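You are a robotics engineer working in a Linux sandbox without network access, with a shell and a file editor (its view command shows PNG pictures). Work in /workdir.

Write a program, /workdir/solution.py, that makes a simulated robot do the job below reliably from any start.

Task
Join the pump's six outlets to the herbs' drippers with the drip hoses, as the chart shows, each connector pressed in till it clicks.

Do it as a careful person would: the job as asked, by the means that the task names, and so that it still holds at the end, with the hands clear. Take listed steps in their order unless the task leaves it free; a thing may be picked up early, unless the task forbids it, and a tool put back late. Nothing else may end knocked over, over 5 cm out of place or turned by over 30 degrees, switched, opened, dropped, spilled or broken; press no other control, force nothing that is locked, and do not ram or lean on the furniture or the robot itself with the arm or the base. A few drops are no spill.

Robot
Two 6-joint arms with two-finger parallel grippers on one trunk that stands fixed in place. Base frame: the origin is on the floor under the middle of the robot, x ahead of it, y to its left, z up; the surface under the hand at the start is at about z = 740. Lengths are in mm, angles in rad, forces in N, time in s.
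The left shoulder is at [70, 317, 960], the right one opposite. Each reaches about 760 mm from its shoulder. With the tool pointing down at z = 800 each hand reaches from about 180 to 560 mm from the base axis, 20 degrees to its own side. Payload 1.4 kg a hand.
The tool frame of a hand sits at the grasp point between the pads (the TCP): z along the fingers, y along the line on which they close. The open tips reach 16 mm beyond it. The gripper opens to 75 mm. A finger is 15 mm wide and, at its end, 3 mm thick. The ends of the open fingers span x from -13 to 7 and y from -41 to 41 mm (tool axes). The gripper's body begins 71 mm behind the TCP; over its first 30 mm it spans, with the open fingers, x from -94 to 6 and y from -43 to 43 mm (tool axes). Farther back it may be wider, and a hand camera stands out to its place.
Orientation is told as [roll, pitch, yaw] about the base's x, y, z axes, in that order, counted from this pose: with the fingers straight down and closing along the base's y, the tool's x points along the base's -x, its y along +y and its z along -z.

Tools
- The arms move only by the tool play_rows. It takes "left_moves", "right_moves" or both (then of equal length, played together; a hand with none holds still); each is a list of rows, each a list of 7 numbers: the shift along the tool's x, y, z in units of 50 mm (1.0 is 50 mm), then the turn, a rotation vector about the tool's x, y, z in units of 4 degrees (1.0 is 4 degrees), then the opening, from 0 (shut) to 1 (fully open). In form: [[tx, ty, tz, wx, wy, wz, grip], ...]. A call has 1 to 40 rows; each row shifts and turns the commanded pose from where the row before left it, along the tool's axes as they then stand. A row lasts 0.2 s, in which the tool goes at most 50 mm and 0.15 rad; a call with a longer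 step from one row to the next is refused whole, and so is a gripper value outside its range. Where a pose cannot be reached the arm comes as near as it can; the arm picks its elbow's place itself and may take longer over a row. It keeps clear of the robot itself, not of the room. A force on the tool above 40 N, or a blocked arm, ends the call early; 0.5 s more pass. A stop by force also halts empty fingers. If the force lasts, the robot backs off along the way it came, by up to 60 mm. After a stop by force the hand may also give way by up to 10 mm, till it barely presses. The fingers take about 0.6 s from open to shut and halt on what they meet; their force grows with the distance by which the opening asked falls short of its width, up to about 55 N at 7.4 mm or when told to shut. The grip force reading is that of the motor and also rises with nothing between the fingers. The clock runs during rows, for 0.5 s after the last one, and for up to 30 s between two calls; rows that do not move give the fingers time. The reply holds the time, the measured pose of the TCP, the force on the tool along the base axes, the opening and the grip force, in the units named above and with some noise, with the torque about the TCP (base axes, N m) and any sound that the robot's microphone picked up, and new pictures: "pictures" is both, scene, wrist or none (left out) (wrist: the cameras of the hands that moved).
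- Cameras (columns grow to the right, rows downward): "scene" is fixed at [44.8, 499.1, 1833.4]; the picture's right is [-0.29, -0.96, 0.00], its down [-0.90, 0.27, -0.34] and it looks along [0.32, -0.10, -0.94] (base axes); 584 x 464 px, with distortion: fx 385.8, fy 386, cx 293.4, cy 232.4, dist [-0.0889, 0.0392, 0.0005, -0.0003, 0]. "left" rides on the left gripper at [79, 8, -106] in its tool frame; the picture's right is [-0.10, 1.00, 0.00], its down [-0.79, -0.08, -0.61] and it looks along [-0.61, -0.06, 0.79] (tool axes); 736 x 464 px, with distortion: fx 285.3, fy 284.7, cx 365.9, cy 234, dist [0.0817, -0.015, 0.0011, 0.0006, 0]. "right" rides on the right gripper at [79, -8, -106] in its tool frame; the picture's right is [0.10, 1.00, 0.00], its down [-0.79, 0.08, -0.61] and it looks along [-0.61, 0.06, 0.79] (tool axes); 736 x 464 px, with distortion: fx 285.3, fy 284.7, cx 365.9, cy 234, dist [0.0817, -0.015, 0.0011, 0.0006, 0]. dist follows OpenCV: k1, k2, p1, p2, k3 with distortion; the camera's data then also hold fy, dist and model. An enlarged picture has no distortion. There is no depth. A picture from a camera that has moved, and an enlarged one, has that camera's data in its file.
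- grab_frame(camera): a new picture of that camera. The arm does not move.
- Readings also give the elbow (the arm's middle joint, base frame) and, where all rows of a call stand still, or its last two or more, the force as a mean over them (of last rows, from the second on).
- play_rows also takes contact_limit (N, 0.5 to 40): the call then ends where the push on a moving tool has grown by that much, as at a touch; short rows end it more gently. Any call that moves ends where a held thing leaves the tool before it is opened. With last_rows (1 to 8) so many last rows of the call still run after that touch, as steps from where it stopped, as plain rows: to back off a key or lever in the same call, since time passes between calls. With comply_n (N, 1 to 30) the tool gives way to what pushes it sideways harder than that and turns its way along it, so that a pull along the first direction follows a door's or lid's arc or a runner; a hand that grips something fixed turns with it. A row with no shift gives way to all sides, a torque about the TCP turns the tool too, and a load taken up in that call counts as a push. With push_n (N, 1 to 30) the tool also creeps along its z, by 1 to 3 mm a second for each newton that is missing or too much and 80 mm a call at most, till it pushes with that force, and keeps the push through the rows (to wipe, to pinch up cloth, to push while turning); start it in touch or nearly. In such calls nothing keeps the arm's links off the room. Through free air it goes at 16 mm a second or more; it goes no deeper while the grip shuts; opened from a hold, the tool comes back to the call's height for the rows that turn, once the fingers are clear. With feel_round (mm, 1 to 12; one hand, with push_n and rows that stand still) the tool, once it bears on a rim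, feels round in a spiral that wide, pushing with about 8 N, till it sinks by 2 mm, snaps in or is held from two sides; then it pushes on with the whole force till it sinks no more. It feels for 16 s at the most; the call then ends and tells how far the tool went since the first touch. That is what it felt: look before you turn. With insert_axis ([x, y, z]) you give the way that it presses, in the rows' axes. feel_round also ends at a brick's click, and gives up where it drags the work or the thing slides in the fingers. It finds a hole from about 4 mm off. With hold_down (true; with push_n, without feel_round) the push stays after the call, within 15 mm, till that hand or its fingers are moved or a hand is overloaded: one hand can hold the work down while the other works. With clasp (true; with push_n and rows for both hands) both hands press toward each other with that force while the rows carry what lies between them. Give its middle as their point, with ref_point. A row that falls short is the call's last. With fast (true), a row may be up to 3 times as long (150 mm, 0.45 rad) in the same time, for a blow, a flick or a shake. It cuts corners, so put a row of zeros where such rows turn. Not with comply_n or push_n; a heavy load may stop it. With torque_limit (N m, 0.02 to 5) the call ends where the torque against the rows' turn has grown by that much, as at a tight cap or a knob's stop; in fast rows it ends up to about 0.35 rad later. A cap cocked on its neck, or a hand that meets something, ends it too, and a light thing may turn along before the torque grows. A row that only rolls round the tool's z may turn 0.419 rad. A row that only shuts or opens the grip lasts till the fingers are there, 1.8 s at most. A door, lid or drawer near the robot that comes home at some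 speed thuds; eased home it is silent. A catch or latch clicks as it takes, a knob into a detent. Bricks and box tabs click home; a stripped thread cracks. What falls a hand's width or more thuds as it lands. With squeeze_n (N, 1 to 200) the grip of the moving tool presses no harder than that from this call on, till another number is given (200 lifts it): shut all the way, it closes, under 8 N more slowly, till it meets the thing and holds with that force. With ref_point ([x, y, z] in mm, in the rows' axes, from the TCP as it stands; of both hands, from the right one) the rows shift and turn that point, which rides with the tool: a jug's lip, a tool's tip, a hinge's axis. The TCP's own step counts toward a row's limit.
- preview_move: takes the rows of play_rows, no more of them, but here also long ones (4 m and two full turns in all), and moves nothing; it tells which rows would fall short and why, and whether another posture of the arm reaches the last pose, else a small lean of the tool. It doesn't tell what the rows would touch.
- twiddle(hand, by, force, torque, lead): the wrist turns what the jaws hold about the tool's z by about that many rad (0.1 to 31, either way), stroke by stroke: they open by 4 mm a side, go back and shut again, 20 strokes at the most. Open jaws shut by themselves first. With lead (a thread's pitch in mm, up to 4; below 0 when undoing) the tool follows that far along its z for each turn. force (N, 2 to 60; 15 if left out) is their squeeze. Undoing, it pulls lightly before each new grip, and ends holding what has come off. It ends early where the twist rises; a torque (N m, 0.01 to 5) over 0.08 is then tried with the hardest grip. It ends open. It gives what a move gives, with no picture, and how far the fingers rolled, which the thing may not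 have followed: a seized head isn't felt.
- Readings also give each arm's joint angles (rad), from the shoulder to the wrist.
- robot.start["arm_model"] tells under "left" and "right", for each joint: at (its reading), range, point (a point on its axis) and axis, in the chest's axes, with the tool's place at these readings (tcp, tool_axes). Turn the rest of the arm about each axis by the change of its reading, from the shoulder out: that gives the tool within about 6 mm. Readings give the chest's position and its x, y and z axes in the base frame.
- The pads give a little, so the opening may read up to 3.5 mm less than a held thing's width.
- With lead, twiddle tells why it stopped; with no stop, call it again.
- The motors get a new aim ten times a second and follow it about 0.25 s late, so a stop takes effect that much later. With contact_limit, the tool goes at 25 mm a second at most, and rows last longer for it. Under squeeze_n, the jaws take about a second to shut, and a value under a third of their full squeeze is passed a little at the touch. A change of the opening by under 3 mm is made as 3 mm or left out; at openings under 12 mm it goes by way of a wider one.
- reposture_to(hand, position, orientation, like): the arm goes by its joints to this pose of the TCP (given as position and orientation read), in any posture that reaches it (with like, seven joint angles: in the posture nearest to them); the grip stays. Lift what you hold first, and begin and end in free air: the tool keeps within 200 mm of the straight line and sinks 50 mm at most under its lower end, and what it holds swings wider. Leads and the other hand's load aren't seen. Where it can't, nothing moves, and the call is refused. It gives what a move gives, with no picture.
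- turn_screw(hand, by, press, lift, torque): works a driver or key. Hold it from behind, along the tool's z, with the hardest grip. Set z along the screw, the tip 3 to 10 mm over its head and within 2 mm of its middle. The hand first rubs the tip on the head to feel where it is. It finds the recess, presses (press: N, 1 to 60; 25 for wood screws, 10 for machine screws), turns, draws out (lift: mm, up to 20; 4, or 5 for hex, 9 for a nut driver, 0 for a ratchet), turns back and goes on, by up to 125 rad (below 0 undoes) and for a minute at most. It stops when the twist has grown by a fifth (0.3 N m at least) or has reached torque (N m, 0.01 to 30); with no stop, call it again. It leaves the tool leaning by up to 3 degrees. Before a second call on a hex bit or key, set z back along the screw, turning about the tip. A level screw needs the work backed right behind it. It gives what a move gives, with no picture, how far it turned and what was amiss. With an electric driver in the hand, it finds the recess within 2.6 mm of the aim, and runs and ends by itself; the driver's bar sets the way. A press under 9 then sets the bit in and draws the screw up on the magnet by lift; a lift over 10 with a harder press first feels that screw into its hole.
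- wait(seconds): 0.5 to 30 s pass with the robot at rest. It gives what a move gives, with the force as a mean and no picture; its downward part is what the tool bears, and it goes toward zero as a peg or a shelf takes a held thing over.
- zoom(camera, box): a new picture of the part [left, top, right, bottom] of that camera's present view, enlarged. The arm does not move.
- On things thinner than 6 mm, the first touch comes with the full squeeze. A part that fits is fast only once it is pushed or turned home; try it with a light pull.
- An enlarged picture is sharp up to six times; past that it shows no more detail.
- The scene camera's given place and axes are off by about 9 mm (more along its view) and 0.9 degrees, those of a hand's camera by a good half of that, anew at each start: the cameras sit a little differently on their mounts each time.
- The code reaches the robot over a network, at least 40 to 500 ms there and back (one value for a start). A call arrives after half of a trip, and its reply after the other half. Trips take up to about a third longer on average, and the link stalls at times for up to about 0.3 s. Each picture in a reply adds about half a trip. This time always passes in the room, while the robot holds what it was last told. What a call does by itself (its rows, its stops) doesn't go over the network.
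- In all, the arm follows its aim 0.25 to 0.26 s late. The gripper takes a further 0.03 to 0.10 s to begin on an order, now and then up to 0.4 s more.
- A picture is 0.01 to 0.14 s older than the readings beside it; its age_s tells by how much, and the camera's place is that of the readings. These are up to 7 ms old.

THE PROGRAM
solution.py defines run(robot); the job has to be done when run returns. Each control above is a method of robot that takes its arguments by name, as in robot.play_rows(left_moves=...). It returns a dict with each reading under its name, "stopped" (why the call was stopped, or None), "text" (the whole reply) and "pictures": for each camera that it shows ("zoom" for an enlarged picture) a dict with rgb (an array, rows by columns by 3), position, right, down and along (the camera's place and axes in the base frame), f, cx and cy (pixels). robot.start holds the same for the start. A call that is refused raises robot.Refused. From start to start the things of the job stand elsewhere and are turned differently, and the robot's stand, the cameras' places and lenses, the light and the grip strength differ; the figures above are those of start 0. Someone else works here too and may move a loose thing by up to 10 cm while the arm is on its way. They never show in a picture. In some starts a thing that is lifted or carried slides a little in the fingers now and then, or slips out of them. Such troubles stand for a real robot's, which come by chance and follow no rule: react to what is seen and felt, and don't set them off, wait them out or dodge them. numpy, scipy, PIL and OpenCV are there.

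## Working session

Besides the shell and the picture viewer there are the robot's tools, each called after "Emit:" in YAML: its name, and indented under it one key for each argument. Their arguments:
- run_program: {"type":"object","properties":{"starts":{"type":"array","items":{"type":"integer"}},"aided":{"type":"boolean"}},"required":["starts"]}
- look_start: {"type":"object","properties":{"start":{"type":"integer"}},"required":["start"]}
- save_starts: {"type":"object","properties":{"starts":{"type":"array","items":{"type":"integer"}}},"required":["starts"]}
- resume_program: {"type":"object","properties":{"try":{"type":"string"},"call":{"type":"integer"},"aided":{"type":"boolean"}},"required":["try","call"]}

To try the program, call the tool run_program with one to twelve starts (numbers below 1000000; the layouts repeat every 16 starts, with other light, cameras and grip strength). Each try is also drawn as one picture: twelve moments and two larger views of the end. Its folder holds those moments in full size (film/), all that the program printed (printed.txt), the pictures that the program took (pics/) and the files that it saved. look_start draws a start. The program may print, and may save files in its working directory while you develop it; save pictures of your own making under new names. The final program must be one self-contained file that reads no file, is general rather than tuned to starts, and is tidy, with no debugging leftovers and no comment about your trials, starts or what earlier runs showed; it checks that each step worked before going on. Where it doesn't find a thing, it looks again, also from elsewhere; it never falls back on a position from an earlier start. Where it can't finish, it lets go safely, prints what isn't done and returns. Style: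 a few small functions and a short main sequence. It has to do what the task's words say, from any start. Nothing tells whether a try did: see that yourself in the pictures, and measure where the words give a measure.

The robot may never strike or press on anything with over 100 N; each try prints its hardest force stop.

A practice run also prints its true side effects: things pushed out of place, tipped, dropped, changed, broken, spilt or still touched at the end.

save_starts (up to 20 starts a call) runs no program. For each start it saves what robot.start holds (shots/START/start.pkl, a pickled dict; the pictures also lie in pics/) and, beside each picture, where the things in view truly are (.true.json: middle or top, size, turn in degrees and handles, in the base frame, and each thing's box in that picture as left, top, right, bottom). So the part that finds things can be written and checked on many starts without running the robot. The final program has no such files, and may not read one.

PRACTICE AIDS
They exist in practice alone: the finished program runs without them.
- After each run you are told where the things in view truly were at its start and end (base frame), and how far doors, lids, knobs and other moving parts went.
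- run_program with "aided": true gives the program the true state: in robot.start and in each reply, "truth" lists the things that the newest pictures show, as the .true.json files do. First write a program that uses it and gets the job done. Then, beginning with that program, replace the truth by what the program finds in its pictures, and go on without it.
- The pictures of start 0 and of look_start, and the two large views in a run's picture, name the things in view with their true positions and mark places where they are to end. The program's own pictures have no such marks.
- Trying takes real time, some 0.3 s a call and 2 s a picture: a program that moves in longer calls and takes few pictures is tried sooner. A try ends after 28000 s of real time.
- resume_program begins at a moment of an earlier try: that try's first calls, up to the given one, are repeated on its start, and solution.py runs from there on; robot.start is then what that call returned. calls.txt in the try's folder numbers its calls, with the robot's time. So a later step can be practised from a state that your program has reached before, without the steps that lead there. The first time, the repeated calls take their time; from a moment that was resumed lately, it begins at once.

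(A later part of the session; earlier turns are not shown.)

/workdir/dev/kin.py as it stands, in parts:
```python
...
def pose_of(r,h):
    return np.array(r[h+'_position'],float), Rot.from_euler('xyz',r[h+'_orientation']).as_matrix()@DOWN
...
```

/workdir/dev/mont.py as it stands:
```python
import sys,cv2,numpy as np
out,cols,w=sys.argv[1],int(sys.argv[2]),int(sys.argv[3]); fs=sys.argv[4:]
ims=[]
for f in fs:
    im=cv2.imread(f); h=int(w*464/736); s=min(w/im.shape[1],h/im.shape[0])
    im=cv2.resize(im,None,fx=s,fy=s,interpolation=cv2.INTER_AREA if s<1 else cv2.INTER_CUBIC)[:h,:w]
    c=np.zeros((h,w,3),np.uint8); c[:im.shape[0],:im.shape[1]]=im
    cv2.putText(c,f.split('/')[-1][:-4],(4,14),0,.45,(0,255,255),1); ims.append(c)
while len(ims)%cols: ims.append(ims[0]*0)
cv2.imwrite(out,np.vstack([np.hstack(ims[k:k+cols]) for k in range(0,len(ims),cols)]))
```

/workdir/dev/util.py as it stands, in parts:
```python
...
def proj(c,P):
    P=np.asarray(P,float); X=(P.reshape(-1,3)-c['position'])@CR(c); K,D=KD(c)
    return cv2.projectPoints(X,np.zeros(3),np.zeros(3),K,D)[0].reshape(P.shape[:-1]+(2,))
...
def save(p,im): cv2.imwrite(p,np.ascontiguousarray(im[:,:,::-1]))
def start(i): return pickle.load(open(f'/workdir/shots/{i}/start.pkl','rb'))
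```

```bash
cd /workdir
cat > dev/arm.py <<'E'
import cv2
import numpy as np
from scipy.optimize import least_squares
from scipy.spatial.transform import Rotation as Rot

UP = np.array([0.0, 0.0, 1.0])
DOWN = np.diag([-1.0, 1.0, -1.0])
def rv(v): return Rot.from_rotvec(v).as_matrix()
def rlog(R): return Rot.from_matrix(R).as_rotvec()
def unit(v): return np.asarray(v, float) / np.linalg.norm(v)
def ori(yaw, tilt=0, lean=0):
    """yaw 0: camera toward the robot; tilt>0: camera on top"""
    return Rot.from_euler('ZXY', [yaw, lean, tilt], degrees=True).as_matrix() @ DOWN

class Kin:
    def __init__(s, m, chest):
        P = np.array(m['point']) + chest; A = np.array(m['axis']); q = np.array(m['at'])
        R = np.array(m['tool_axes']).T
        s.sign = np.sign(A[0, 2]); s.base = np.r_[P[0, :2], P[1, 2]]
        s.r0 = np.linalg.norm(P[1] - s.base)
        W = P[6] + A[6] * (A[6] @ (P[5] - P[6]))
        s.L = [np.linalg.norm(v) for v in (P[3] - P[1], P[4] - P[3], W - P[4])]
        s.crank = q[1] + q[3] - np.arccos((P[4, 2] - P[3, 2]) / s.L[1])
        s.w = R.T @ (W - np.array(m['tcp']) - chest)
        s.lo, s.hi = np.delete(np.array(m['range']), 2, 0).T
    def fk(s, q):
        a = np.array([q[1], q[1] + q[2] - s.crank, q[1] + q[2] + q[3]]); az = s.sign * q[0]
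        r = s.r0 + np.sin(a) @ s.L
        R = rv(UP * az) @ Rot.from_euler('YXZ', [a[2], s.sign * (q[4] - np.pi / 2), s.sign * q[5]]).as_matrix()
        return s.base + [r * np.cos(az), r * np.sin(az), np.cos(a) @ s.L] - R @ s.w, R
    def ik(s, p, R):
        W = p + R @ s.w - s.base; az = np.arctan2(W[1], W[0])
        th, ph, ps = Rot.from_matrix(rv(-UP * az) @ R).as_euler('YXZ'); th %= 2 * np.pi
        r, z = np.hypot(*W[:2]) - s.r0 - s.L[2] * np.sin(th), W[2] - s.L[2] * np.cos(th)
        c = (r * r + z * z - s.L[0] ** 2 - s.L[1] ** 2) / (2 * s.L[0] * s.L[1])
        e = np.arccos(np.clip(c, -1, 1))
        q1 = np.arctan2(r, z) - np.arctan2(s.L[1] * np.sin(e), s.L[0] + s.L[1] * np.cos(e))
        return np.array([s.sign * az, q1, e + s.crank, th - q1 - e - s.crank, np.pi / 2 + s.sign * ph, s.sign * ps])
    def margin(s, p, R):
        q = s.ik(np.asarray(p, float), R)
        return min((q - s.lo).min(), (s.hi - q).min(), q[2] - s.crank - 0.3)

class Arm(Kin):
    def __init__(s, robot, name):
        super().__init__(robot.start['arm_model'][name], np.array(robot.start['chest position']))
        s.robot, s.name = robot, name
        s.read(robot.start); s.p, s.R = s.pm, s.Rm; s.g = s.width
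    def read(s, r):
        s.last = r
        s.pm = np.array(r[s.name + '_position']); s.Rm = Rot.from_euler('xyz', r[s.name + '_orientation']).as_matrix() @ DOWN
        s.width = r[s.name + '_grip_width']; s.force = np.array(r[s.name + '_force'])
    def play(s, poses, **kw):
        kw.setdefault('pictures', 'none')
        for k in range(0, len(poses), 40):
            rows = []
            for p, R in poses[k:k + 40]:
                rows.append([*map(float, s.R.T @ (p - s.p) / 50), *map(float, np.degrees(rlog(s.R.T @ R)) / 4), float(np.clip(s.g / 75, 0, 1))])
                s.p, s.R = p, R
            r = s.robot.play_rows(**{s.name + '_moves': rows}, **kw); s.read(r)
            extra = [l for l in r['text'].split('\n') if not l.startswith(('left_', 'right_', 'chest', 'time', 'left joints', 'right joints'))]
            print(s.name[0], 't', r['time'], 'cmd', s.p.round(1), 'err', (s.pm - s.p).round(1), np.degrees(rlog(s.Rm @ s.R.T)).round(1), 'F', s.force, 'w', s.width, r['stopped'] or '', extra or '')
            if r['stopped'] or np.linalg.norm(s.pm - s.p) > 15:
                s.p, s.R = s.pm, s.Rm
                break
        return r
    def line(s, p, R=None, step=30, turn=0.12, **kw):
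        p = np.asarray(p, float); R = s.R if R is None else R; w = rlog(s.R.T @ R)
        n = int(max(1, np.ceil(np.linalg.norm(p - s.p) / step), np.ceil(np.linalg.norm(w) / turn)))
        return s.play([(s.p + (p - s.p) * k / n, s.R @ rv(w * k / n)) for k in range(1, n + 1)], **kw)
    def grip(s, g, **kw):
        s.g = g
        return s.play([(s.p, s.R)] * 2, **kw)
E
cat > dev/t_ik.py <<'E'
from util import *
from arm import *
np.set_printoptions(precision=3,suppress=True,linewidth=170)
s=start(3)
K={h:Kin(s['arm_model'][h],np.array(s['chest position'])) for h in('left','right')}
for h,k in K.items():
    print(k.L,k.w,k.crank,k.r0, k.ik(*pose_of(s,h)),s[h+'_joint angles'],k.fk(np.delete(s[h+'_joint angles'],2))[0],s[h+'_position'])
# tilt ranges for picks by tip azimuth
for h,P in [('left',(386,705)),('left',(574,717)),('left',(350,570)),('left',(250,300)),('left',(250,450)),('left',(350,20)),('right',(350,20)),('right',(480,50)),('right',(260,250))]:
    out=[]
    for az in range(-180,180,30):
        ok=[90-t for t in range(-45,36,5) if K[h].margin([*P,755],ori(az+180,t))>0.04]
        ok2=[-90-t for t in range(-45,36,5) if K[h].margin([*P,755],ori(az,t))>0.04]
        out.append(f"{az}:"+(f"{min(ok)}..{max(ok)}" if ok else '-')+('/n' if ok2 else ''))
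    print(h,P,' '.join(out))
for h in K:
  for P in [(290,420,830),(290,300,830),(350,300,830),(350,180,830),(420,480,850),(420,320,850),(440,120,850)]:
    print(h,P,[(b,(lambda o:(min(o),max(o)) if o else None)([y for y in range(-120,121,10) if K[h].margin(P,ori(y,-b))>0.05])) for b in (0,25,57,70)])
E
python3 dev/t_ik.py
```

```text
[np.float64(264.0159464880863), np.float64(252.1702797714274), np.float64(74.05017636319586)] [ -44.045    0.029 -166.289] 0.24017463430426167 20.030227157973002 [-0.96   0.03   1.806  1.301  1.58  -0.957] [-0.96, 0.03, 0.0, 1.806, 1.302, 1.58, -0.956] [176.006 530.786 977.495] [176.1, 530.9, 977.5]
[np.float64(264.04003484320333), np.float64(252.15524979662825), np.float64(74.02128277104877)] [ -44.002    0.012 -166.262] 0.23999955256615646 19.96847515460307 [-0.217  0.112  1.737  1.298  1.579 -0.215] [-0.216, 0.112, 0.0, 1.737, 1.297, 1.58, -0.216] [ 309.282 -365.888  972.757] [308.9, -365.9, 972.9]
left (386, 705) -180:100..135 -150:100..135 -120:100..135 -90:100..135 -60:100..135/n -30:55..105/n 0:-/n 30:-/n 60:-/n 90:-/n 120:55..105/n 150:95..135/n
left (574, 717) -180:- -150:135..135 -120:- -90:- -60:- -30:- 0:- 30:-/n 60:- 90:- 120:- 150:-
left (350, 570) -180:65..135 -150:70..135 -120:70..135 -90:60..135 -60:55..135/n -30:55..115/n 0:-/n 30:-/n 60:-/n 90:-/n 120:55..125/n 150:55..135/n
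left (250, 300) -180:55..115 -150:55..120 -120:55..135/n -90:55..125/n -60:55..95/n -30:-/n 0:-/n 30:-/n 60:55..95/n 90:55..125/n 120:55..135/n 150:55..120
left (250, 450) -180:55..135/n -150:55..130 -120:55..135 -90:55..135/n -60:55..135/n -30:55..105/n 0:55..55/n 30:-/n 60:-/n 90:55..80/n 120:55..125/n 150:55..135/n
left (350, 20) -180:65..135 -150:55..135/n -120:55..120/n -90:-/n -60:-/n -30:-/n 0:-/n 30:55..120/n 60:55..135/n 90:65..135 120:70..135 150:70..135
right (350, 20) -180:70..135 -150:80..135 -120:80..135 -90:75..135 -60:55..135/n -30:55..125/n 0:-/n 30:-/n 60:-/n 90:-/n 120:55..115/n 150:55..135/n
right (480, 50) -180:110..135 -150:105..135 -120:110..135 -90:110..135 -60:- -30:55..85/n 0:-/n 30:-/n 60:-/n 90:-/n 120:- 150:115..135/n
right (260, 250) -180:- -150:120..135 -120:115..135 -90:115..135 -60:125..135 -30:- 0:- 30:-/n 60:-/n 90:-/n 120:-/n 150:-
left (290, 420, 830) [(0, (-90, 120)), (25, (-70, 120)), (57, (-50, 100)), (70, (-30, 90))]
left (290, 300, 830) [(0, (-120, 120)), (25, (-100, 100)), (57, (-70, 70)), (70, (-60, 60))]
left (350, 300, 830) [(0, (-120, 120)), (25, (-100, 100)), (57, (-80, 80)), (70, (-70, 70))]
left (350, 180, 830) [(0, (-120, 90)), (25, (-120, 80)), (57, (-100, 60)), (70, (-90, 50))]
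left (420, 480, 850) [(0, (-90, 120)), (25, (-80, 120)), (57, (-60, 110)), (70, (-50, 100))]
left (420, 320, 850) [(0, (-110, 120)), (25, (-100, 110)), (57, (-80, 80)), (70, (-70, 70))]
left (440, 120, 850) [(0, (-120, 90)), (25, (-120, 80)), (57, (-110, 60)), (70, (-100, 50))]
right (290, 420, 830) [(0, None), (25, None), (57, None), (70, None)]
right (290, 300, 830) [(0, None), (25, None), (57, (30, 110)), (70, (20, 120))]
right (350, 300, 830) [(0, None), (25, None), (57, (30, 100)), (70, (20, 110))]
right (350, 180, 830) [(0, None), (25, (20, 100)), (57, (-10, 120)), (70, (-10, 120))]
right (420, 480, 850) [(0, None), (25, None), (57, None), (70, None)]
right (420, 320, 850) [(0, None), (25, None), (57, None), (70, (40, 80))]
right (440, 120, 850) [(0, None), (25, (20, 70)), (57, (-20, 110)), (70, (-20, 110))]
```

```bash
cd /workdir
cat > dev/dbg.py <<'E'
def szoom(robot, P, half=60):
    c = SCENE[0]
    X = np.array([c['right'], c['down'], c['along']]) @ (np.array(P, float) - c['position'])
    K = np.array([[c['f'], 0, c['cx']], [0, c['fy'], c['cy']], [0, 0, 1.]])
    u, v = cv2.projectPoints(X[None], np.zeros(3), np.zeros(3), K, np.array(c['dist'], float))[0].ravel()
    h = half * c['f'] / X[2]
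    try: return robot.zoom(camera='scene', box=[int(max(0, u - h * 1.25)), int(max(0, v - h)), int(min(584, u + h * 1.25)), int(min(464, v + h))])
    except robot.Refused as e: print('szoom', e)
SCENE = []
E
cat > dev/e3.py <<'E'
def run(robot):
    SCENE.append(robot.start['pictures']['scene'])
    L=Arm(robot,'left'); L.g=30
    a=unit([np.cos(np.radians(102)),np.sin(np.radians(102)),0]); c=np.array([386,705,747.])
    R=ori(-68,33); P=c-8*a+[0,0,10.5]
    print(L.margin(P,R),L.margin(P+60*UP,R))
    L.line((300,600,900),ori(-60,20))
    L.line(P+30*UP,R,pictures='wrist'); szoom(robot,P)
    L.line(P-12*UP,R,step=4,contact_limit=6,pictures='wrist'); szoom(robot,P)
    L.line(L.p+1*UP)
    L.grip(0,pictures='wrist'); szoom(robot,P)
    L.line(P+60*UP,R,pictures='both')
    L.line((330,600,900),ori(0,-20),pictures='both')
    L.line((350,560,950),ori(20,-57),pictures='both')
    r=L.line((350,560,1150),ori(20,-57),pictures='both')
    print([t for t in r['truth'] if t['centre'][2]>750])
    L.line((335,382,1150),ori(0,-57),pictures='both')
    L.line((335,382,900),ori(0,-57),pictures='both')
    L.line((335,382,850),ori(0,-57),pictures='both'); szoom(robot,L.p,110)
    robot.zoom(camera='left',box=[286,140,446,260])
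E
cat dev/arm.py dev/dbg.py dev/e3.py > solution.py
```

```text
(no output)
```

Emit:
run_program:
  starts: [3]
  aided: true

```text
start 3: the program ran to its end; ended at 26 s after 17 calls; force stops 0; side effects: dp hose2 a is still touched; picture: runs/004_start3/film.png
truly, at the start (base frame, mm): drip hose middle [426.0, -112.0, 742.0]; hose connector middle [342.0, -157.0, 747.0], turned 104.0 degrees; hose connector middle [331.0, -118.0, 747.0], turned -72.0 degrees; drip hose middle [427.0, 619.0, 744.0]; hose connector middle [386.0, 705.0, 747.0], turned 11.0 degrees; hose connector middle [424.0, 715.0, 747.0], turned 15.0 degrees; drip hose middle [482.0, 613.0, 742.0]; hose connector middle [460.0, 706.0, 747.0], turned -2.0 degrees; hose connector middle [500.0, 706.0, 747.0], turned -177.0 degrees; drip hose middle [556.0, 624.0, 742.0]; hose connector middle [534.0, 716.0, 747.0], turned -1.0 degrees; hose connector middle [574.0, 717.0, 747.0], turned -176.0 degrees; drip hose middle [547.0, 64.0, 745.0]; hose connector middle [475.0, 3.0, 747.0], turned -60.0 degrees; hose connector middle [454.0, 37.0, 747.0], turned 123.0 degrees; drip hose middle [590.0, -178.0, 742.0]
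truly, at the end (base frame, mm): drip hose middle [426.0, -112.0, 742.0]; hose connector middle [342.0, -157.0, 747.0], turned 104.0 degrees; hose connector middle [331.0, -118.0, 747.0], turned -72.0 degrees; drip hose middle [420.0, 397.0, 876.0]; hose connector middle [335.0, 385.0, 869.0], turned -4.0 degrees; hose connector middle [395.0, 405.0, 762.0], turned -74.0 degrees; drip hose middle [482.0, 613.0, 743.0]; hose connector middle [460.0, 707.0, 747.0], turned -9.0 degrees; hose connector middle [500.0, 706.0, 747.0], turned -153.0 degrees; drip hose middle [556.0, 624.0, 742.0]; hose connector middle [534.0, 716.0, 747.0], turned -1.0 degrees; hose connector middle [574.0, 717.0, 747.0], turned -176.0 degrees; drip hose middle [547.0, 64.0, 745.0]; hose connector middle [475.0, 3.0, 747.0], turned -60.0 degrees; hose connector middle [454.0, 37.0, 747.0], turned 123.0 degrees; drip hose middle [590.0, -178.0, 742.0]
0.1870057143605215 0.1870057143605215
l t 2.6 cmd [300. 600. 900.] err [-1.1 -0.8 -1.2] [-0.2  0.2  0.1] F [-3.  -0.4  0.5] w 29.6  
l t 4.5 cmd [387.7 697.2 787.5] err [-1.4  1.2 -0.5] [-0.4 -0.   0.3] F [-3.6 -2.6  1.6] w 29.6  
l t 7.5 cmd [387.7 697.2 745.5] err [-1.2  1.1 15. ] [0.7 0.5 0.5] F [ 2.1 -0.3  0.8] w 29.6 stopped in row 10 (left hand): the force on the tool changed by as much as was asked; the commanded pose now lies on the row's line, as far along as the tool got ["stopped in row 10 (left hand): the force on the tool changed by as much as was asked; the commanded pose now lies on the row's line, as far along as the tool got"]
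l t 8.7 cmd [386.5 698.3 761.5] err [ 0.4 -0.8 -0.7] [-0.2 -0.1 -0.1] F [ 1.3 -0.3 -0.1] w 29.6  
l t 10.0 cmd [386.5 698.3 761.5] err [ 0.6 -0.6 -0.4] [-0.2  0.  -0.5] F [0.4 1.2 0.4] w 13.0  
l t 11.5 cmd [387.7 697.2 817.5] err [ 0.6 -0.7 -2.5] [-0.7 -0.5 -0.3] F [ 2.6  2.1 -2.2] w 13.0  
l t 14.9 cmd [330. 600. 900.] err [-1.9  1.8 -1.2] [-0.6 -0.5 -0.6] F [2.1 1.7 0.5] w 13.0  
l t 17.2 cmd [350. 560. 950.] err [-3.5  2.   0.6] [-0.8 -0.2 -0.5] F [1.7 2.3 0.4] w 13.0  
l t 19.4 cmd [ 350.  560. 1150.] err [-4.8  3.5 -2.2] [-0.8 -0.7 -0.2] F [-0.9 -2.2 -3.3] w 13.0  
[{'name': 'drip hose', 'centre': [389.0, 595.0, 1095.0], 'corners': [[343.0, 577.0, 1181.0], [420.0, 594.0, 1103.0], [419.0, 595.0, 1092.0], [343.0, 577.0, 1181.0]], 'top_z': 1202.0}, {'name': 'hose connector', 'centre': [345.0, 577.0, 1161.0], 'size': [14.0, 14.0, 43.0], 'yaw': 16.0, 'tilt': 3, 'foot_top_z': [1139.0, 1183.0]}, {'name': 'hose connector', 'centre': [369.0, 600.0, 935.0], 'size': [14.0, 14.0, 43.0], 'yaw': -109.0, 'tilt': 11, 'foot_top_z': [912.0, 957.0]}]
l t 21.5 cmd [ 335.  382. 1150.] err [-5.5  5.7  5.8] [-0.6 -0.6 -0.6] F [-0.5  0.2 -2.3] w 13.0  
l t 24.1 cmd [335. 382. 900.] err [-3.1  1.2  5.5] [-0.6 -0.5 -0.8] F [0.8 0.2 2.1] w 13.0  
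l t 25.4 cmd [335. 382. 850.] err [-4.3 -0.4  4.4] [-0.7 -0.5 -0.8] F [0.4 1.4 2.2] w 13.0
```

```bash
cd /workdir/runs/004_start3/pics; ls *.png | tr '\n' ' '; Z=($(ls *zoom.png)); L=($(ls *left.png)); S=($(ls *scene.png)); python3 /workdir/dev/mont.py /workdir/tmp/a.jpg 3 560 ${L[1]} ${L[3]} ${Z[2]} ${S[2]} ${S[3]} ${S[4]} ${L[-1]} ${Z[3]} ${Z[4]}
```

```text
000_left.png 000_right.png 000_scene.png 002_left.png 003_zoom.png 004_left.png 006_zoom.png 008_left.png 009_zoom.png 010_left.png 010_scene.png 011_left.png 011_scene.png 012_left.png 012_scene.png 013_left.png 013_scene.png 014_left.png 014_scene.png 015_left.png 015_scene.png 016_left.png 016_scene.png 017_zoom.png 018_zoom.png 
```

View /workdir/tmp/a.jpg

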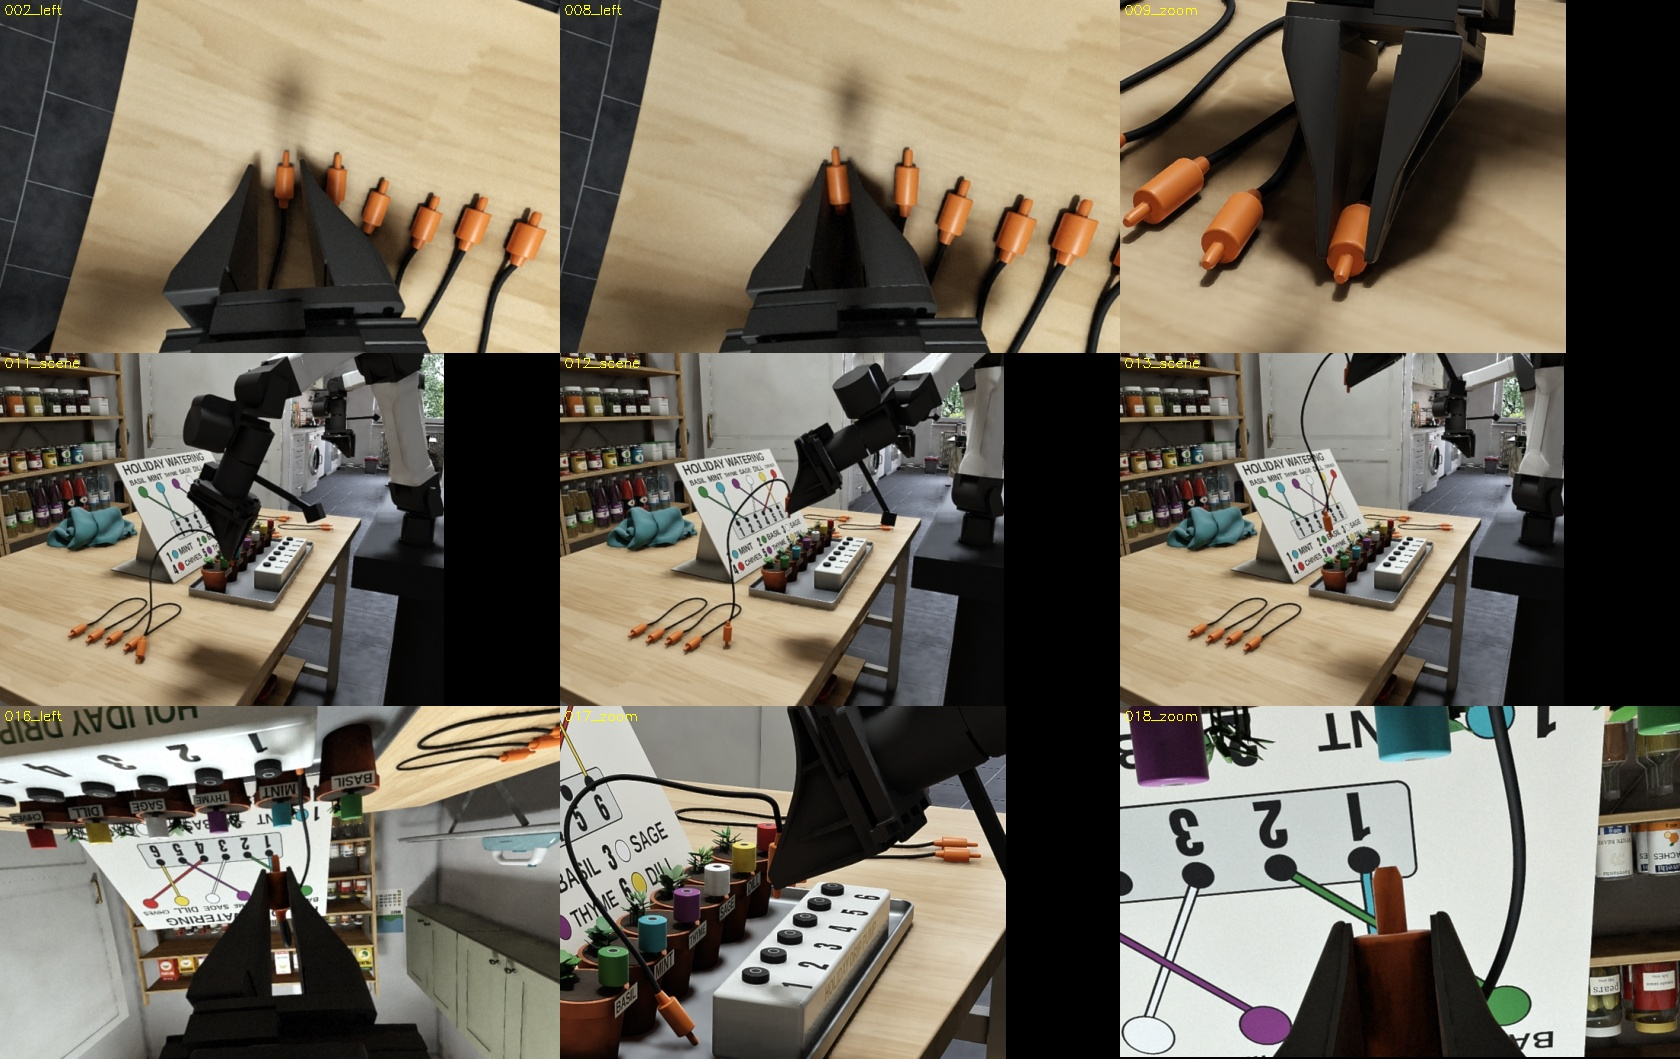

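```bash
cd /workdir
cat > dev/t_tip.py <<'E'
from util import *
np.set_printoptions(precision=1,suppress=True,linewidth=170)
ims=[]
for h in('left','right'):
    st=np.array([start(i)['pictures'][h]['rgb'] for i in range(16)])
    im=np.median(st,0).astype(np.uint8)
    s=start(0); c=s['pictures'][h]; p,R=pose_of(s,h)
    im=(255*(im/255.)**.6).astype(np.uint8)
    im=cv2.resize(im[150:330,230:500],None,fx=3,fy=3,interpolation=cv2.INTER_CUBIC)
    for X in [(7,37.5,16),(7,-37.5,16),(0,0,0),(0,37.5,16),(0,-37.5,16),(-6,37.5,16),(-6,-37.5,16),(6,37.5,-30),(6,-37.5,-30)]:
        u=(proj(c,p+R@X)-(230,150)+.5)*3; cv2.circle(im,(int(u[0]),int(u[1])),2,(255,0,0),-1)
    ims.append(im)
save('/workdir/tmp/a.jpg',np.hstack(ims))
E
python3 dev/t_tip.py
cat > dev/e3.py <<'E'
def tr(r): print([(t['centre'],t['tilt'] if 'tilt' in t else 0) for t in r['truth'] if t['centre'][2]>770 and 'size' in t])
def run(robot):
    SCENE.append(robot.start['pictures']['scene'])
    L=Arm(robot,'left'); L.g=30
    a=unit([np.cos(np.radians(102)),np.sin(np.radians(102)),0]); c=np.array([386,705,747.])
    R=ori(-68,33); P=c-14*a+[0,0,10.5]
    L.line((300,600,900),ori(-60,20))
    L.line(P+30*UP,R)
    L.line(P-12*UP,R,step=4,contact_limit=6)
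    L.line(L.p+1*UP)
    L.grip(0)
    L.line(P+60*UP,R)
    L.line((330,600,900),ori(0,-20))
    L.line((300,600,870),ori(20,-57))
    L.line((346,382,850),ori(0,-57))
    tr(L.line((346,382,812),ori(0,-57),pictures='both')); szoom(robot,L.p,30)
    robot.zoom(camera='left',box=[286,130,446,250])
    tr(L.line((346,382,790),ori(0,-57),step=3,contact_limit=5,pictures='both')); szoom(robot,L.p,30)
    robot.zoom(camera='left',box=[286,130,446,250])
    tr(L.play([(L.p,L.R)]*3,push_n=25,feel_round=6,insert_axis=[float(x) for x in L.R.T@-UP],pictures='both')); szoom(robot,L.p,30)
    robot.zoom(camera='left',box=[286,130,446,250])
E
cat dev/arm.py dev/dbg.py dev/e3.py > solution.py
```

```text
(no output)
```

View /workdir/tmp/a.jpg

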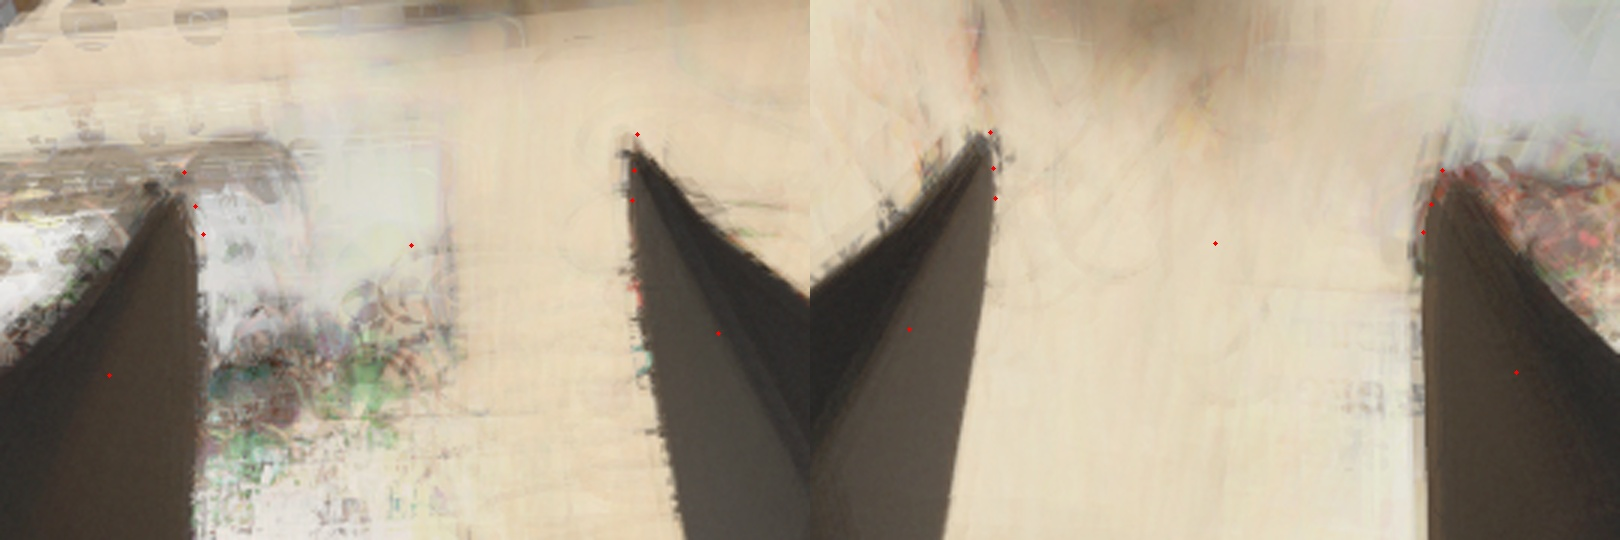

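Emit:
run_program:
  starts: [3]
  aided: true

```text
start 3: the program ran to its end; ended at 42 s after 18 calls; force stops 0; side effects: dp hose2 a is still touched; picture: runs/005_start3/film.png
truly, at the start (base frame, mm): drip hose middle [426.0, -112.0, 742.0]; hose connector middle [342.0, -157.0, 747.0], turned 104.0 degrees; hose connector middle [331.0, -118.0, 747.0], turned -72.0 degrees; drip hose middle [427.0, 619.0, 744.0]; hose connector middle [386.0, 705.0, 747.0], turned 11.0 degrees; hose connector middle [424.0, 715.0, 747.0], turned 15.0 degrees; drip hose middle [482.0, 613.0, 742.0]; hose connector middle [460.0, 706.0, 747.0], turned -2.0 degrees; hose connector middle [500.0, 706.0, 747.0], turned -177.0 degrees; drip hose middle [556.0, 624.0, 742.0]; hose connector middle [534.0, 716.0, 747.0], turned -1.0 degrees; hose connector middle [574.0, 717.0, 747.0], turned -176.0 degrees; drip hose middle [547.0, 64.0, 745.0]; hose connector middle [475.0, 3.0, 747.0], turned -60.0 degrees; hose connector middle [454.0, 37.0, 747.0], turned 123.0 degrees; drip hose middle [590.0, -178.0, 742.0]
truly, at the end (base frame, mm): drip hose middle [426.0, -112.0, 742.0]; hose connector middle [342.0, -157.0, 747.0], turned 104.0 degrees; hose connector middle [331.0, -118.0, 747.0], turned -72.0 degrees; drip hose middle [405.0, 432.0, 834.0]; hose connector middle [352.0, 382.0, 811.0], turned -6.0 degrees; hose connector middle [342.0, 502.0, 753.0], turned -83.0 degrees; drip hose middle [482.0, 613.0, 743.0]; hose connector middle [460.0, 706.0, 747.0], turned -8.0 degrees; hose connector middle [500.0, 706.0, 747.0], turned -154.0 degrees; drip hose middle [556.0, 624.0, 742.0]; hose connector middle [534.0, 716.0, 747.0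], turned -1.0 degrees; hose connector middle [574.0, 717.0, 747.0], turned -176.0 degrees; drip hose middle [547.0, 64.0, 745.0]; hose connector middle [475.0, 3.0, 747.0], turned -60.0 degrees; hose connector middle [454.0, 37.0, 747.0], turned 123.0 degrees; drip hose middle [590.0, -178.0, 742.0]
l t 2.6 cmd [300. 600. 900.] err [-1.1 -0.8 -1.2] [-0.2  0.2  0.1] F [-3.  -0.4  0.5] w 29.6  
l t 4.5 cmd [388.9 691.3 787.5] err [-1.4  2.  -0.4] [-0.4 -0.1  0.2] F [-3.4 -2.5  1.6] w 29.6  
l t 7.2 cmd [388.9 691.3 745.5] err [-1.2  1.1 14.8] [0.9 0.9 0.1] F [1.7 1.1 0. ] w 29.6 stopped in row 10 (left hand): the force on the tool changed by as much as was asked; the commanded pose now lies on the row's line, as far along as the tool got ["stopped in row 10 (left hand): the force on the tool changed by as much as was asked; the commanded pose now lies on the row's line, as far along as the tool got"]
l t 8.1 cmd [387.7 692.4 761.3] err [ 0.8 -0.2 -0.5] [-0.5 -0.6 -0.1] F [ 0.4 -0.3 -0.7] w 29.6  
l t 9.4 cmd [387.7 692.4 761.3] err [ 1.1 -0.3  0. ] [-0.6 -0.4 -0. ] F [-0.3 -0.2  0.3] w 13.0  
l t 10.4 cmd [388.9 691.3 817.5] err [ 0.2 -1.  -2.5] [-1.  -0.7  0.1] F [-0.6 -0.2 -1.6] w 13.0  
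l t 13.7 cmd [330. 600. 900.] err [-1.6  1.5 -1.3] [-1.  -0.7 -0.3] F [2.4 3.  0.4] w 13.0  
l t 15.8 cmd [300. 600. 870.] err [-1.8  1.2 -0.9] [-0.9 -0.7  0.1] F [ 1.7  1.  -0.9] w 13.0  
l t 18.2 cmd [346. 382. 850.] err [-0.2 -0.1  1.6] [-1.  -0.8  0. ] F [ 0.2 -1.4 -3. ] w 13.0  
l t 19.3 cmd [346. 382. 812.] err [ 0.2 -0.9  2. ] [-1.1 -0.5  0.1] F [0.  0.6 1.7] w 13.0  
[([351.0, 383.0, 824.0], 3)]
l t 21.7 cmd [346. 382. 790.] err [ 1.6 -1.1 17. ] [-0.9 -1.  -0. ] F [-0.8  0.4 -2.1] w 13.0 stopped in row 6 (left hand): the force on the tool changed by as much as was asked; the commanded pose now lies on the row's line, as far along as the tool got ["stopped in row 6 (left hand): the force on the tool changed by as much as was asked; the commanded pose now lies on the row's line, as far along as the tool got"]
[([352.0, 383.0, 818.0], 4)]
l t 41.1 cmd [347.6 380.9 807. ] err [ -1.7   1.  -11.4] [ 1.9 -6.7 -1.9] F [ 0.1 -2.7  8.6] w 13.0  ['the left tool went since the first touch: [-8.6, -2.7, -1.0]']
[([352.0, 382.0, 811.0], 11)]
```

```bash
cd /workdir/runs/005_start3/pics; Z=($(ls *zoom.png)); python3 /workdir/dev/mont.py /workdir/tmp/a.jpg 3 520 ${Z[0]} ${Z[2]} ${Z[4]} ${Z[1]} ${Z[3]} ${Z[5]}; cat ../calls.txt | tr '\n' ';'
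```

```text
1 2.6 s play_rows;2 4.5 s play_rows;3 7.2 s play_rows;4 8.1 s play_rows;5 9.4 s play_rows;6 10.4 s play_rows;7 13.7 s play_rows;8 15.8 s play_rows;9 18.2 s play_rows;10 19.3 s play_rows;11 19.6 s zoom;12 19.8 s zoom;13 21.7 s play_rows;14 22.1 s zoom;15 22.3 s zoom;16 41.1 s play_rows;17 41.4 s zoom;18 41.6 s zoom;
```

View /workdir/tmp/a.jpg

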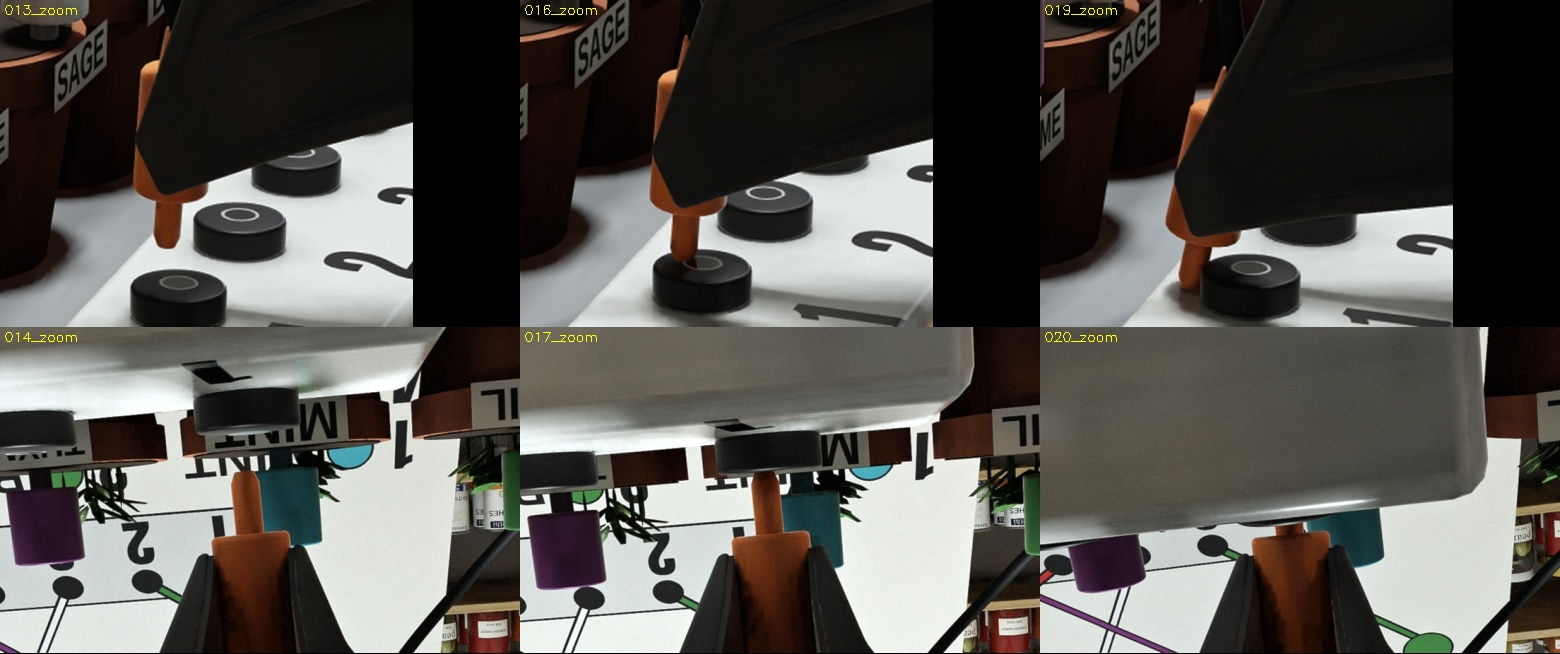

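```bash
cd /workdir
cat >> dev/dbg.py <<'E'
def tr(r): print('   truth', [(t['centre'],t['tilt'] if 'tilt' in t else 0) for t in r.get('truth',[]) if t['centre'][2]>770 and 'size' in t])
E
python3 - <<'E'
s=open('/workdir/dev/arm.py').read()
s=s.replace("r['stopped'] or '', extra or '')","(r['stopped'] or '')[:90], [e for e in extra if e != r['stopped']] or '')")
s=s.replace('''class Arm(Kin):''','''    def jac(s, q):
        p, R = s.fk(q)
        cols = []
        for d in np.eye(6) * 1e-5:
            p2, R2 = s.fk(q + d); cols.append(np.r_[(p2 - p) / 1000, rlog(R2 @ R.T)] / 1e-5)
        return np.array(cols).T

class Arm(Kin):''')
open('/workdir/dev/arm.py','w').write(s)
E
cat > dev/e4.py <<'E'
def run(robot):
    np.set_printoptions(precision=3,suppress=True,linewidth=170)
    print(list(robot.start.keys()))
    SCENE.append(robot.start['pictures']['scene'])
    L=Arm(robot,'left'); L.g=0
    L.p,L.R=np.array([346,382,812.]),ori(0,-57)
    tr(L.line((342.5,382.3,811),pictures='scene')); szoom(robot,L.p-12*UP,25)
    tr(L.line((342,382.3,802),step=2,pictures='scene')); szoom(robot,L.p-12*UP,25)
    K=np.array([80,80,80,10,10,10.])
    p0,R0=L.p,L.R; q0=L.ik(p0,R0); J=L.jac(q0)
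    for F in (3,6,9,12,16,20,25,30):
        f=-UP*F; w=np.r_[f,np.cross([0.010,0,0],f)]
        qc=q0+J.T@w/K
        r=L.line(*L.fk(qc),step=3,pictures='scene'); tr(r)
        q=np.delete(r['left_joint angles'],2)
        print(F,'dq',qc-q,'tau',-L.jac(q).T@np.r_[r['left_force'],r['left_wrist_torque']],'moved',L.pm-p0,np.degrees(rlog(L.Rm@R0.T)))
        if F in (6,12,30): szoom(robot,p0-12*UP,25)
        if r['stopped']: break
    tr(L.line(p0-6*UP,R0,step=10,pictures='scene'))
    tr(L.grip(25,pictures='scene')); szoom(robot,p0-12*UP,25)
E
cat dev/arm.py dev/dbg.py dev/e4.py > solution.py
```

```text
(no output)
```

Emit:
resume_program:
  try: "005_start3"
  call: 10
  aided: true

```text
start 3: the program ran to its end; ended at 37 s after 18 calls; force stops 0; side effects: dp planter is still touched; picture: runs/006_start3/film.png
truly, at the start (base frame, mm): drip hose middle [426.0, -112.0, 742.0]; hose connector middle [342.0, -157.0, 747.0], turned 104.0 degrees; hose connector middle [331.0, -118.0, 747.0], turned -72.0 degrees; drip hose middle [427.0, 619.0, 744.0]; hose connector middle [386.0, 705.0, 747.0], turned 11.0 degrees; hose connector middle [424.0, 715.0, 747.0], turned 15.0 degrees; drip hose middle [482.0, 613.0, 742.0]; hose connector middle [460.0, 706.0, 747.0], turned -2.0 degrees; hose connector middle [500.0, 706.0, 747.0], turned -177.0 degrees; drip hose middle [556.0, 624.0, 742.0]; hose connector middle [534.0, 716.0, 747.0], turned -1.0 degrees; hose connector middle [574.0, 717.0, 747.0], turned -176.0 degrees; drip hose middle [547.0, 64.0, 745.0]; hose connector middle [475.0, 3.0, 747.0], turned -60.0 degrees; hose connector middle [454.0, 37.0, 747.0], turned 123.0 degrees; drip hose middle [590.0, -178.0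, 742.0]
truly, at the end (base frame, mm): drip hose middle [426.0, -112.0, 742.0]; hose connector middle [342.0, -157.0, 747.0], turned 104.0 degrees; hose connector middle [331.0, -118.0, 747.0], turned -72.0 degrees; drip hose middle [408.0, 432.0, 830.0]; hose connector middle [349.0, 384.0, 809.0], turned -3.0 degrees; hose connector middle [342.0, 501.0, 752.0], turned -87.0 degrees; drip hose middle [482.0, 613.0, 743.0]; hose connector middle [460.0, 706.0, 747.0], turned -8.0 degrees; hose connector middle [500.0, 706.0, 747.0], turned -154.0 degrees; drip hose middle [556.0, 624.0, 742.0]; hose connector middle [534.0, 716.0, 747.0], turned -1.0 degrees; hose connector middle [574.0, 717.0, 747.0], turned -176.0 degrees; drip hose middle [547.0, 64.0, 745.0]; hose connector middle [475.0, 3.0, 747.0], turned -60.0 degrees; hose connector middle [454.0, 37.0, 747.0], turned 123.0 degrees; drip hose middle [590.0, -178.0, 742.0]
67  0.046 -0.008] tau [-0.142  1.085  2.472  1.097  0.045  0.012] moved [-1.  -1.4  2.9] [-0.519 -0.872 -0.133]
l t 29.6 cmd [284.5 360.8 755.9] err [56.5 20.1 49. ] [  5.3 -16.1  -1.6] F [6.4 1.3 0.4] w 13.0  ["left hand out of reach, approached as far as the arm can: row 2 (row 2: the arm would meet the robot's body; short by 3.0 mm and 0.017 rad)"]
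   truth [([347.0, 384.0, 816.0], 4)]
12 dq [ 0.006  0.052  0.024  0.219  0.056 -0.006] tau [-0.122  1.181  2.798  1.225  0.008  0.043] moved [-1.  -1.4  2.9] [-0.519 -0.872 -0.133]
l t 30.8 cmd [263.1 352.6 744.3] err [77.9 28.3 60.6] [  7.1 -21.2  -2. ] F [5.3 1.5 1. ] w 13.0  ["left hand out of reach, approached as far as the arm can: row 1 (row 1: the arm would meet the robot's body; short by 3.0 mm and 0.017 rad)"]
   truth [([347.0, 384.0, 816.0], 4)]
16 dq [ 0.006  0.066  0.036  0.288  0.069 -0.006] tau [0.003 1.181 2.537 1.151 0.002 0.02 ] moved [-1.  -1.4  2.9] [-0.519 -0.872 -0.133]
l t 31.8 cmd [247.9 346.5 739.6] err [93.  34.5 65.3] [  8.3 -24.5  -2.2] F [5.6 2.4 0.9] w 13.0  ["left hand out of reach, approached as far as the arm can: row 1 (row 1: the arm would meet the robot's body; short by 3.0 mm and 0.017 rad)"]
   truth [([347.0, 384.0, 816.0], 4)]
20 dq [ 0.006  0.08   0.047  0.357  0.082 -0.006] tau [ 0.242  1.263  2.798  1.252 -0.137  0.046] moved [-1.1 -1.3  2.9] [-0.519 -0.872 -0.133]
l t 32.7 cmd [243.8 344.5 745.1] err [97.1 36.5 59.8] [  8.3 -24.7  -2.1] F [5.4 0.8 0.9] w 13.0  ["left hand out of reach, approached as far as the arm can: row 1 (row 1: the arm would meet the robot's body; short by 3.0 mm and 0.017 rad)"]
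   truth [([347.0, 384.0, 816.0], 4)]
25 dq [ 0.006  0.097  0.061  0.443  0.096 -0.006] tau [-0.214  1.156  2.458  1.133  0.122  0.011] moved [-1.1 -1.3  2.9] [-0.519 -0.872 -0.133]
l t 33.8 cmd [242.1 343.6 751.9] err [98.8 37.4 53. ] [  8.2 -24.5  -1.9] F [4.8 2.  1.1] w 13.0  ["left hand out of reach, approached as far as the arm can: row 2 (row 2: the arm would meet the robot's body; short by 3.0 mm and 0.017 rad)"]
   truth [([347.0, 384.0, 816.0], 4)]
30 dq [ 0.006  0.115  0.075  0.53   0.113 -0.006] tau [ 0.203  1.187  2.481  1.144 -0.108  0.039] moved [-1.1 -1.3  2.9] [-0.519 -0.872 -0.133]
l t 35.2 cmd [342.  382.3 796. ] err [ 0.7 -1.1  0.8] [-0.4 -0.5 -0.2] F [-7.9 -0.5 15.4] w 13.0  
   truth [([348.0, 384.0, 809.0], 4)]
l t 36.8 cmd [342.  382.3 796. ] err [-6.7 -4.1 -7.6] [-1.1  1.8  0.2] F [-0.8 -0.6  4.5] w 25.0  
   truth [([349.0, 384.0, 809.0], 2)]
```

```bash
cd /workdir/runs/006_start3/pics; head -14 ../printed.txt | cut -c1-330 | tail -13; head -1 ../printed.txt | grep -o arm_model; Z=($(ls *zoom.png | tail -6)); python3 /workdir/dev/mont.py /workdir/tmp/a.jpg 3 460 ${Z[@]}
```

```text
l t 20.3 cmd [342.5 382.3 811. ] err [ 0.6 -0.4  2.4] [-1.1 -0.7  0.2] F [-0.1  0.7  0.8] w 13.0  
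   truth [([348.0, 383.0, 824.0], 4)]
l t 22.3 cmd [342.  382.3 802. ] err [ 0.5 -0.6  4.7] [-0.9 -1.   0.2] F [ 1.2 -0.4  2.3] w 13.0  
   truth [([348.0, 383.0, 817.0], 4)]
l t 24.7 cmd [328.7 377.5 789. ] err [11.9  4.3 16.6] [ 0.9 -5.2 -0.3] F [3.9 0.3 1.4] w 13.0  
   truth [([347.0, 383.0, 817.0], 4)]
3 dq [ 0.013  0.016 -0.008  0.085  0.03  -0.012] tau [-0.205  1.046  1.913  0.95   0.114  0.014] moved [-1.4 -0.5  3.6] [-0.63  -1.39   0.072]
l t 27.1 cmd [314.6 372.2 777. ] err [26.4  8.6 27.9] [ 2.4 -8.5 -1. ] F [6.  1.4 0.1] w 13.0  ["left hand out of reach, approached as far as the arm can: row 8 (row 8: the arm would meet the robot's body; short by 3.0 mm and 0.017 rad)"]
   truth [([347.0, 384.0, 816.0], 4)]
6 dq [ 0.006  0.031  0.007  0.116  0.036 -0.008] tau [-0.071  1.016  2.567  1.087  0.019 -0.015] moved [-1.  -1.5  2.9] [-0.581 -0.872 -0.23 ]
l t 28.4 cmd [299.9 366.7 765.9] err [41.1 14.2 39. ] [  3.9 -12.3  -1.3] F [5.6 1.  0.6] w 13.0  ["left hand out of reach, approached as far as the arm can: row 2 (row 2: the arm would meet the robot's body; short by 4.0 mm and 0.017 rad)"]
   truth [([347.0, 384.0, 816.0], 4)]
9 dq [ 0.006  0.042  0.016  0.167  0.046 -0.008] tau [-0.142  1.085  2.472  1.097  0.045  0.012] moved [-1.  -1.4  2.9] [-0.519 -0.872 -0.133]
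arm_model
```

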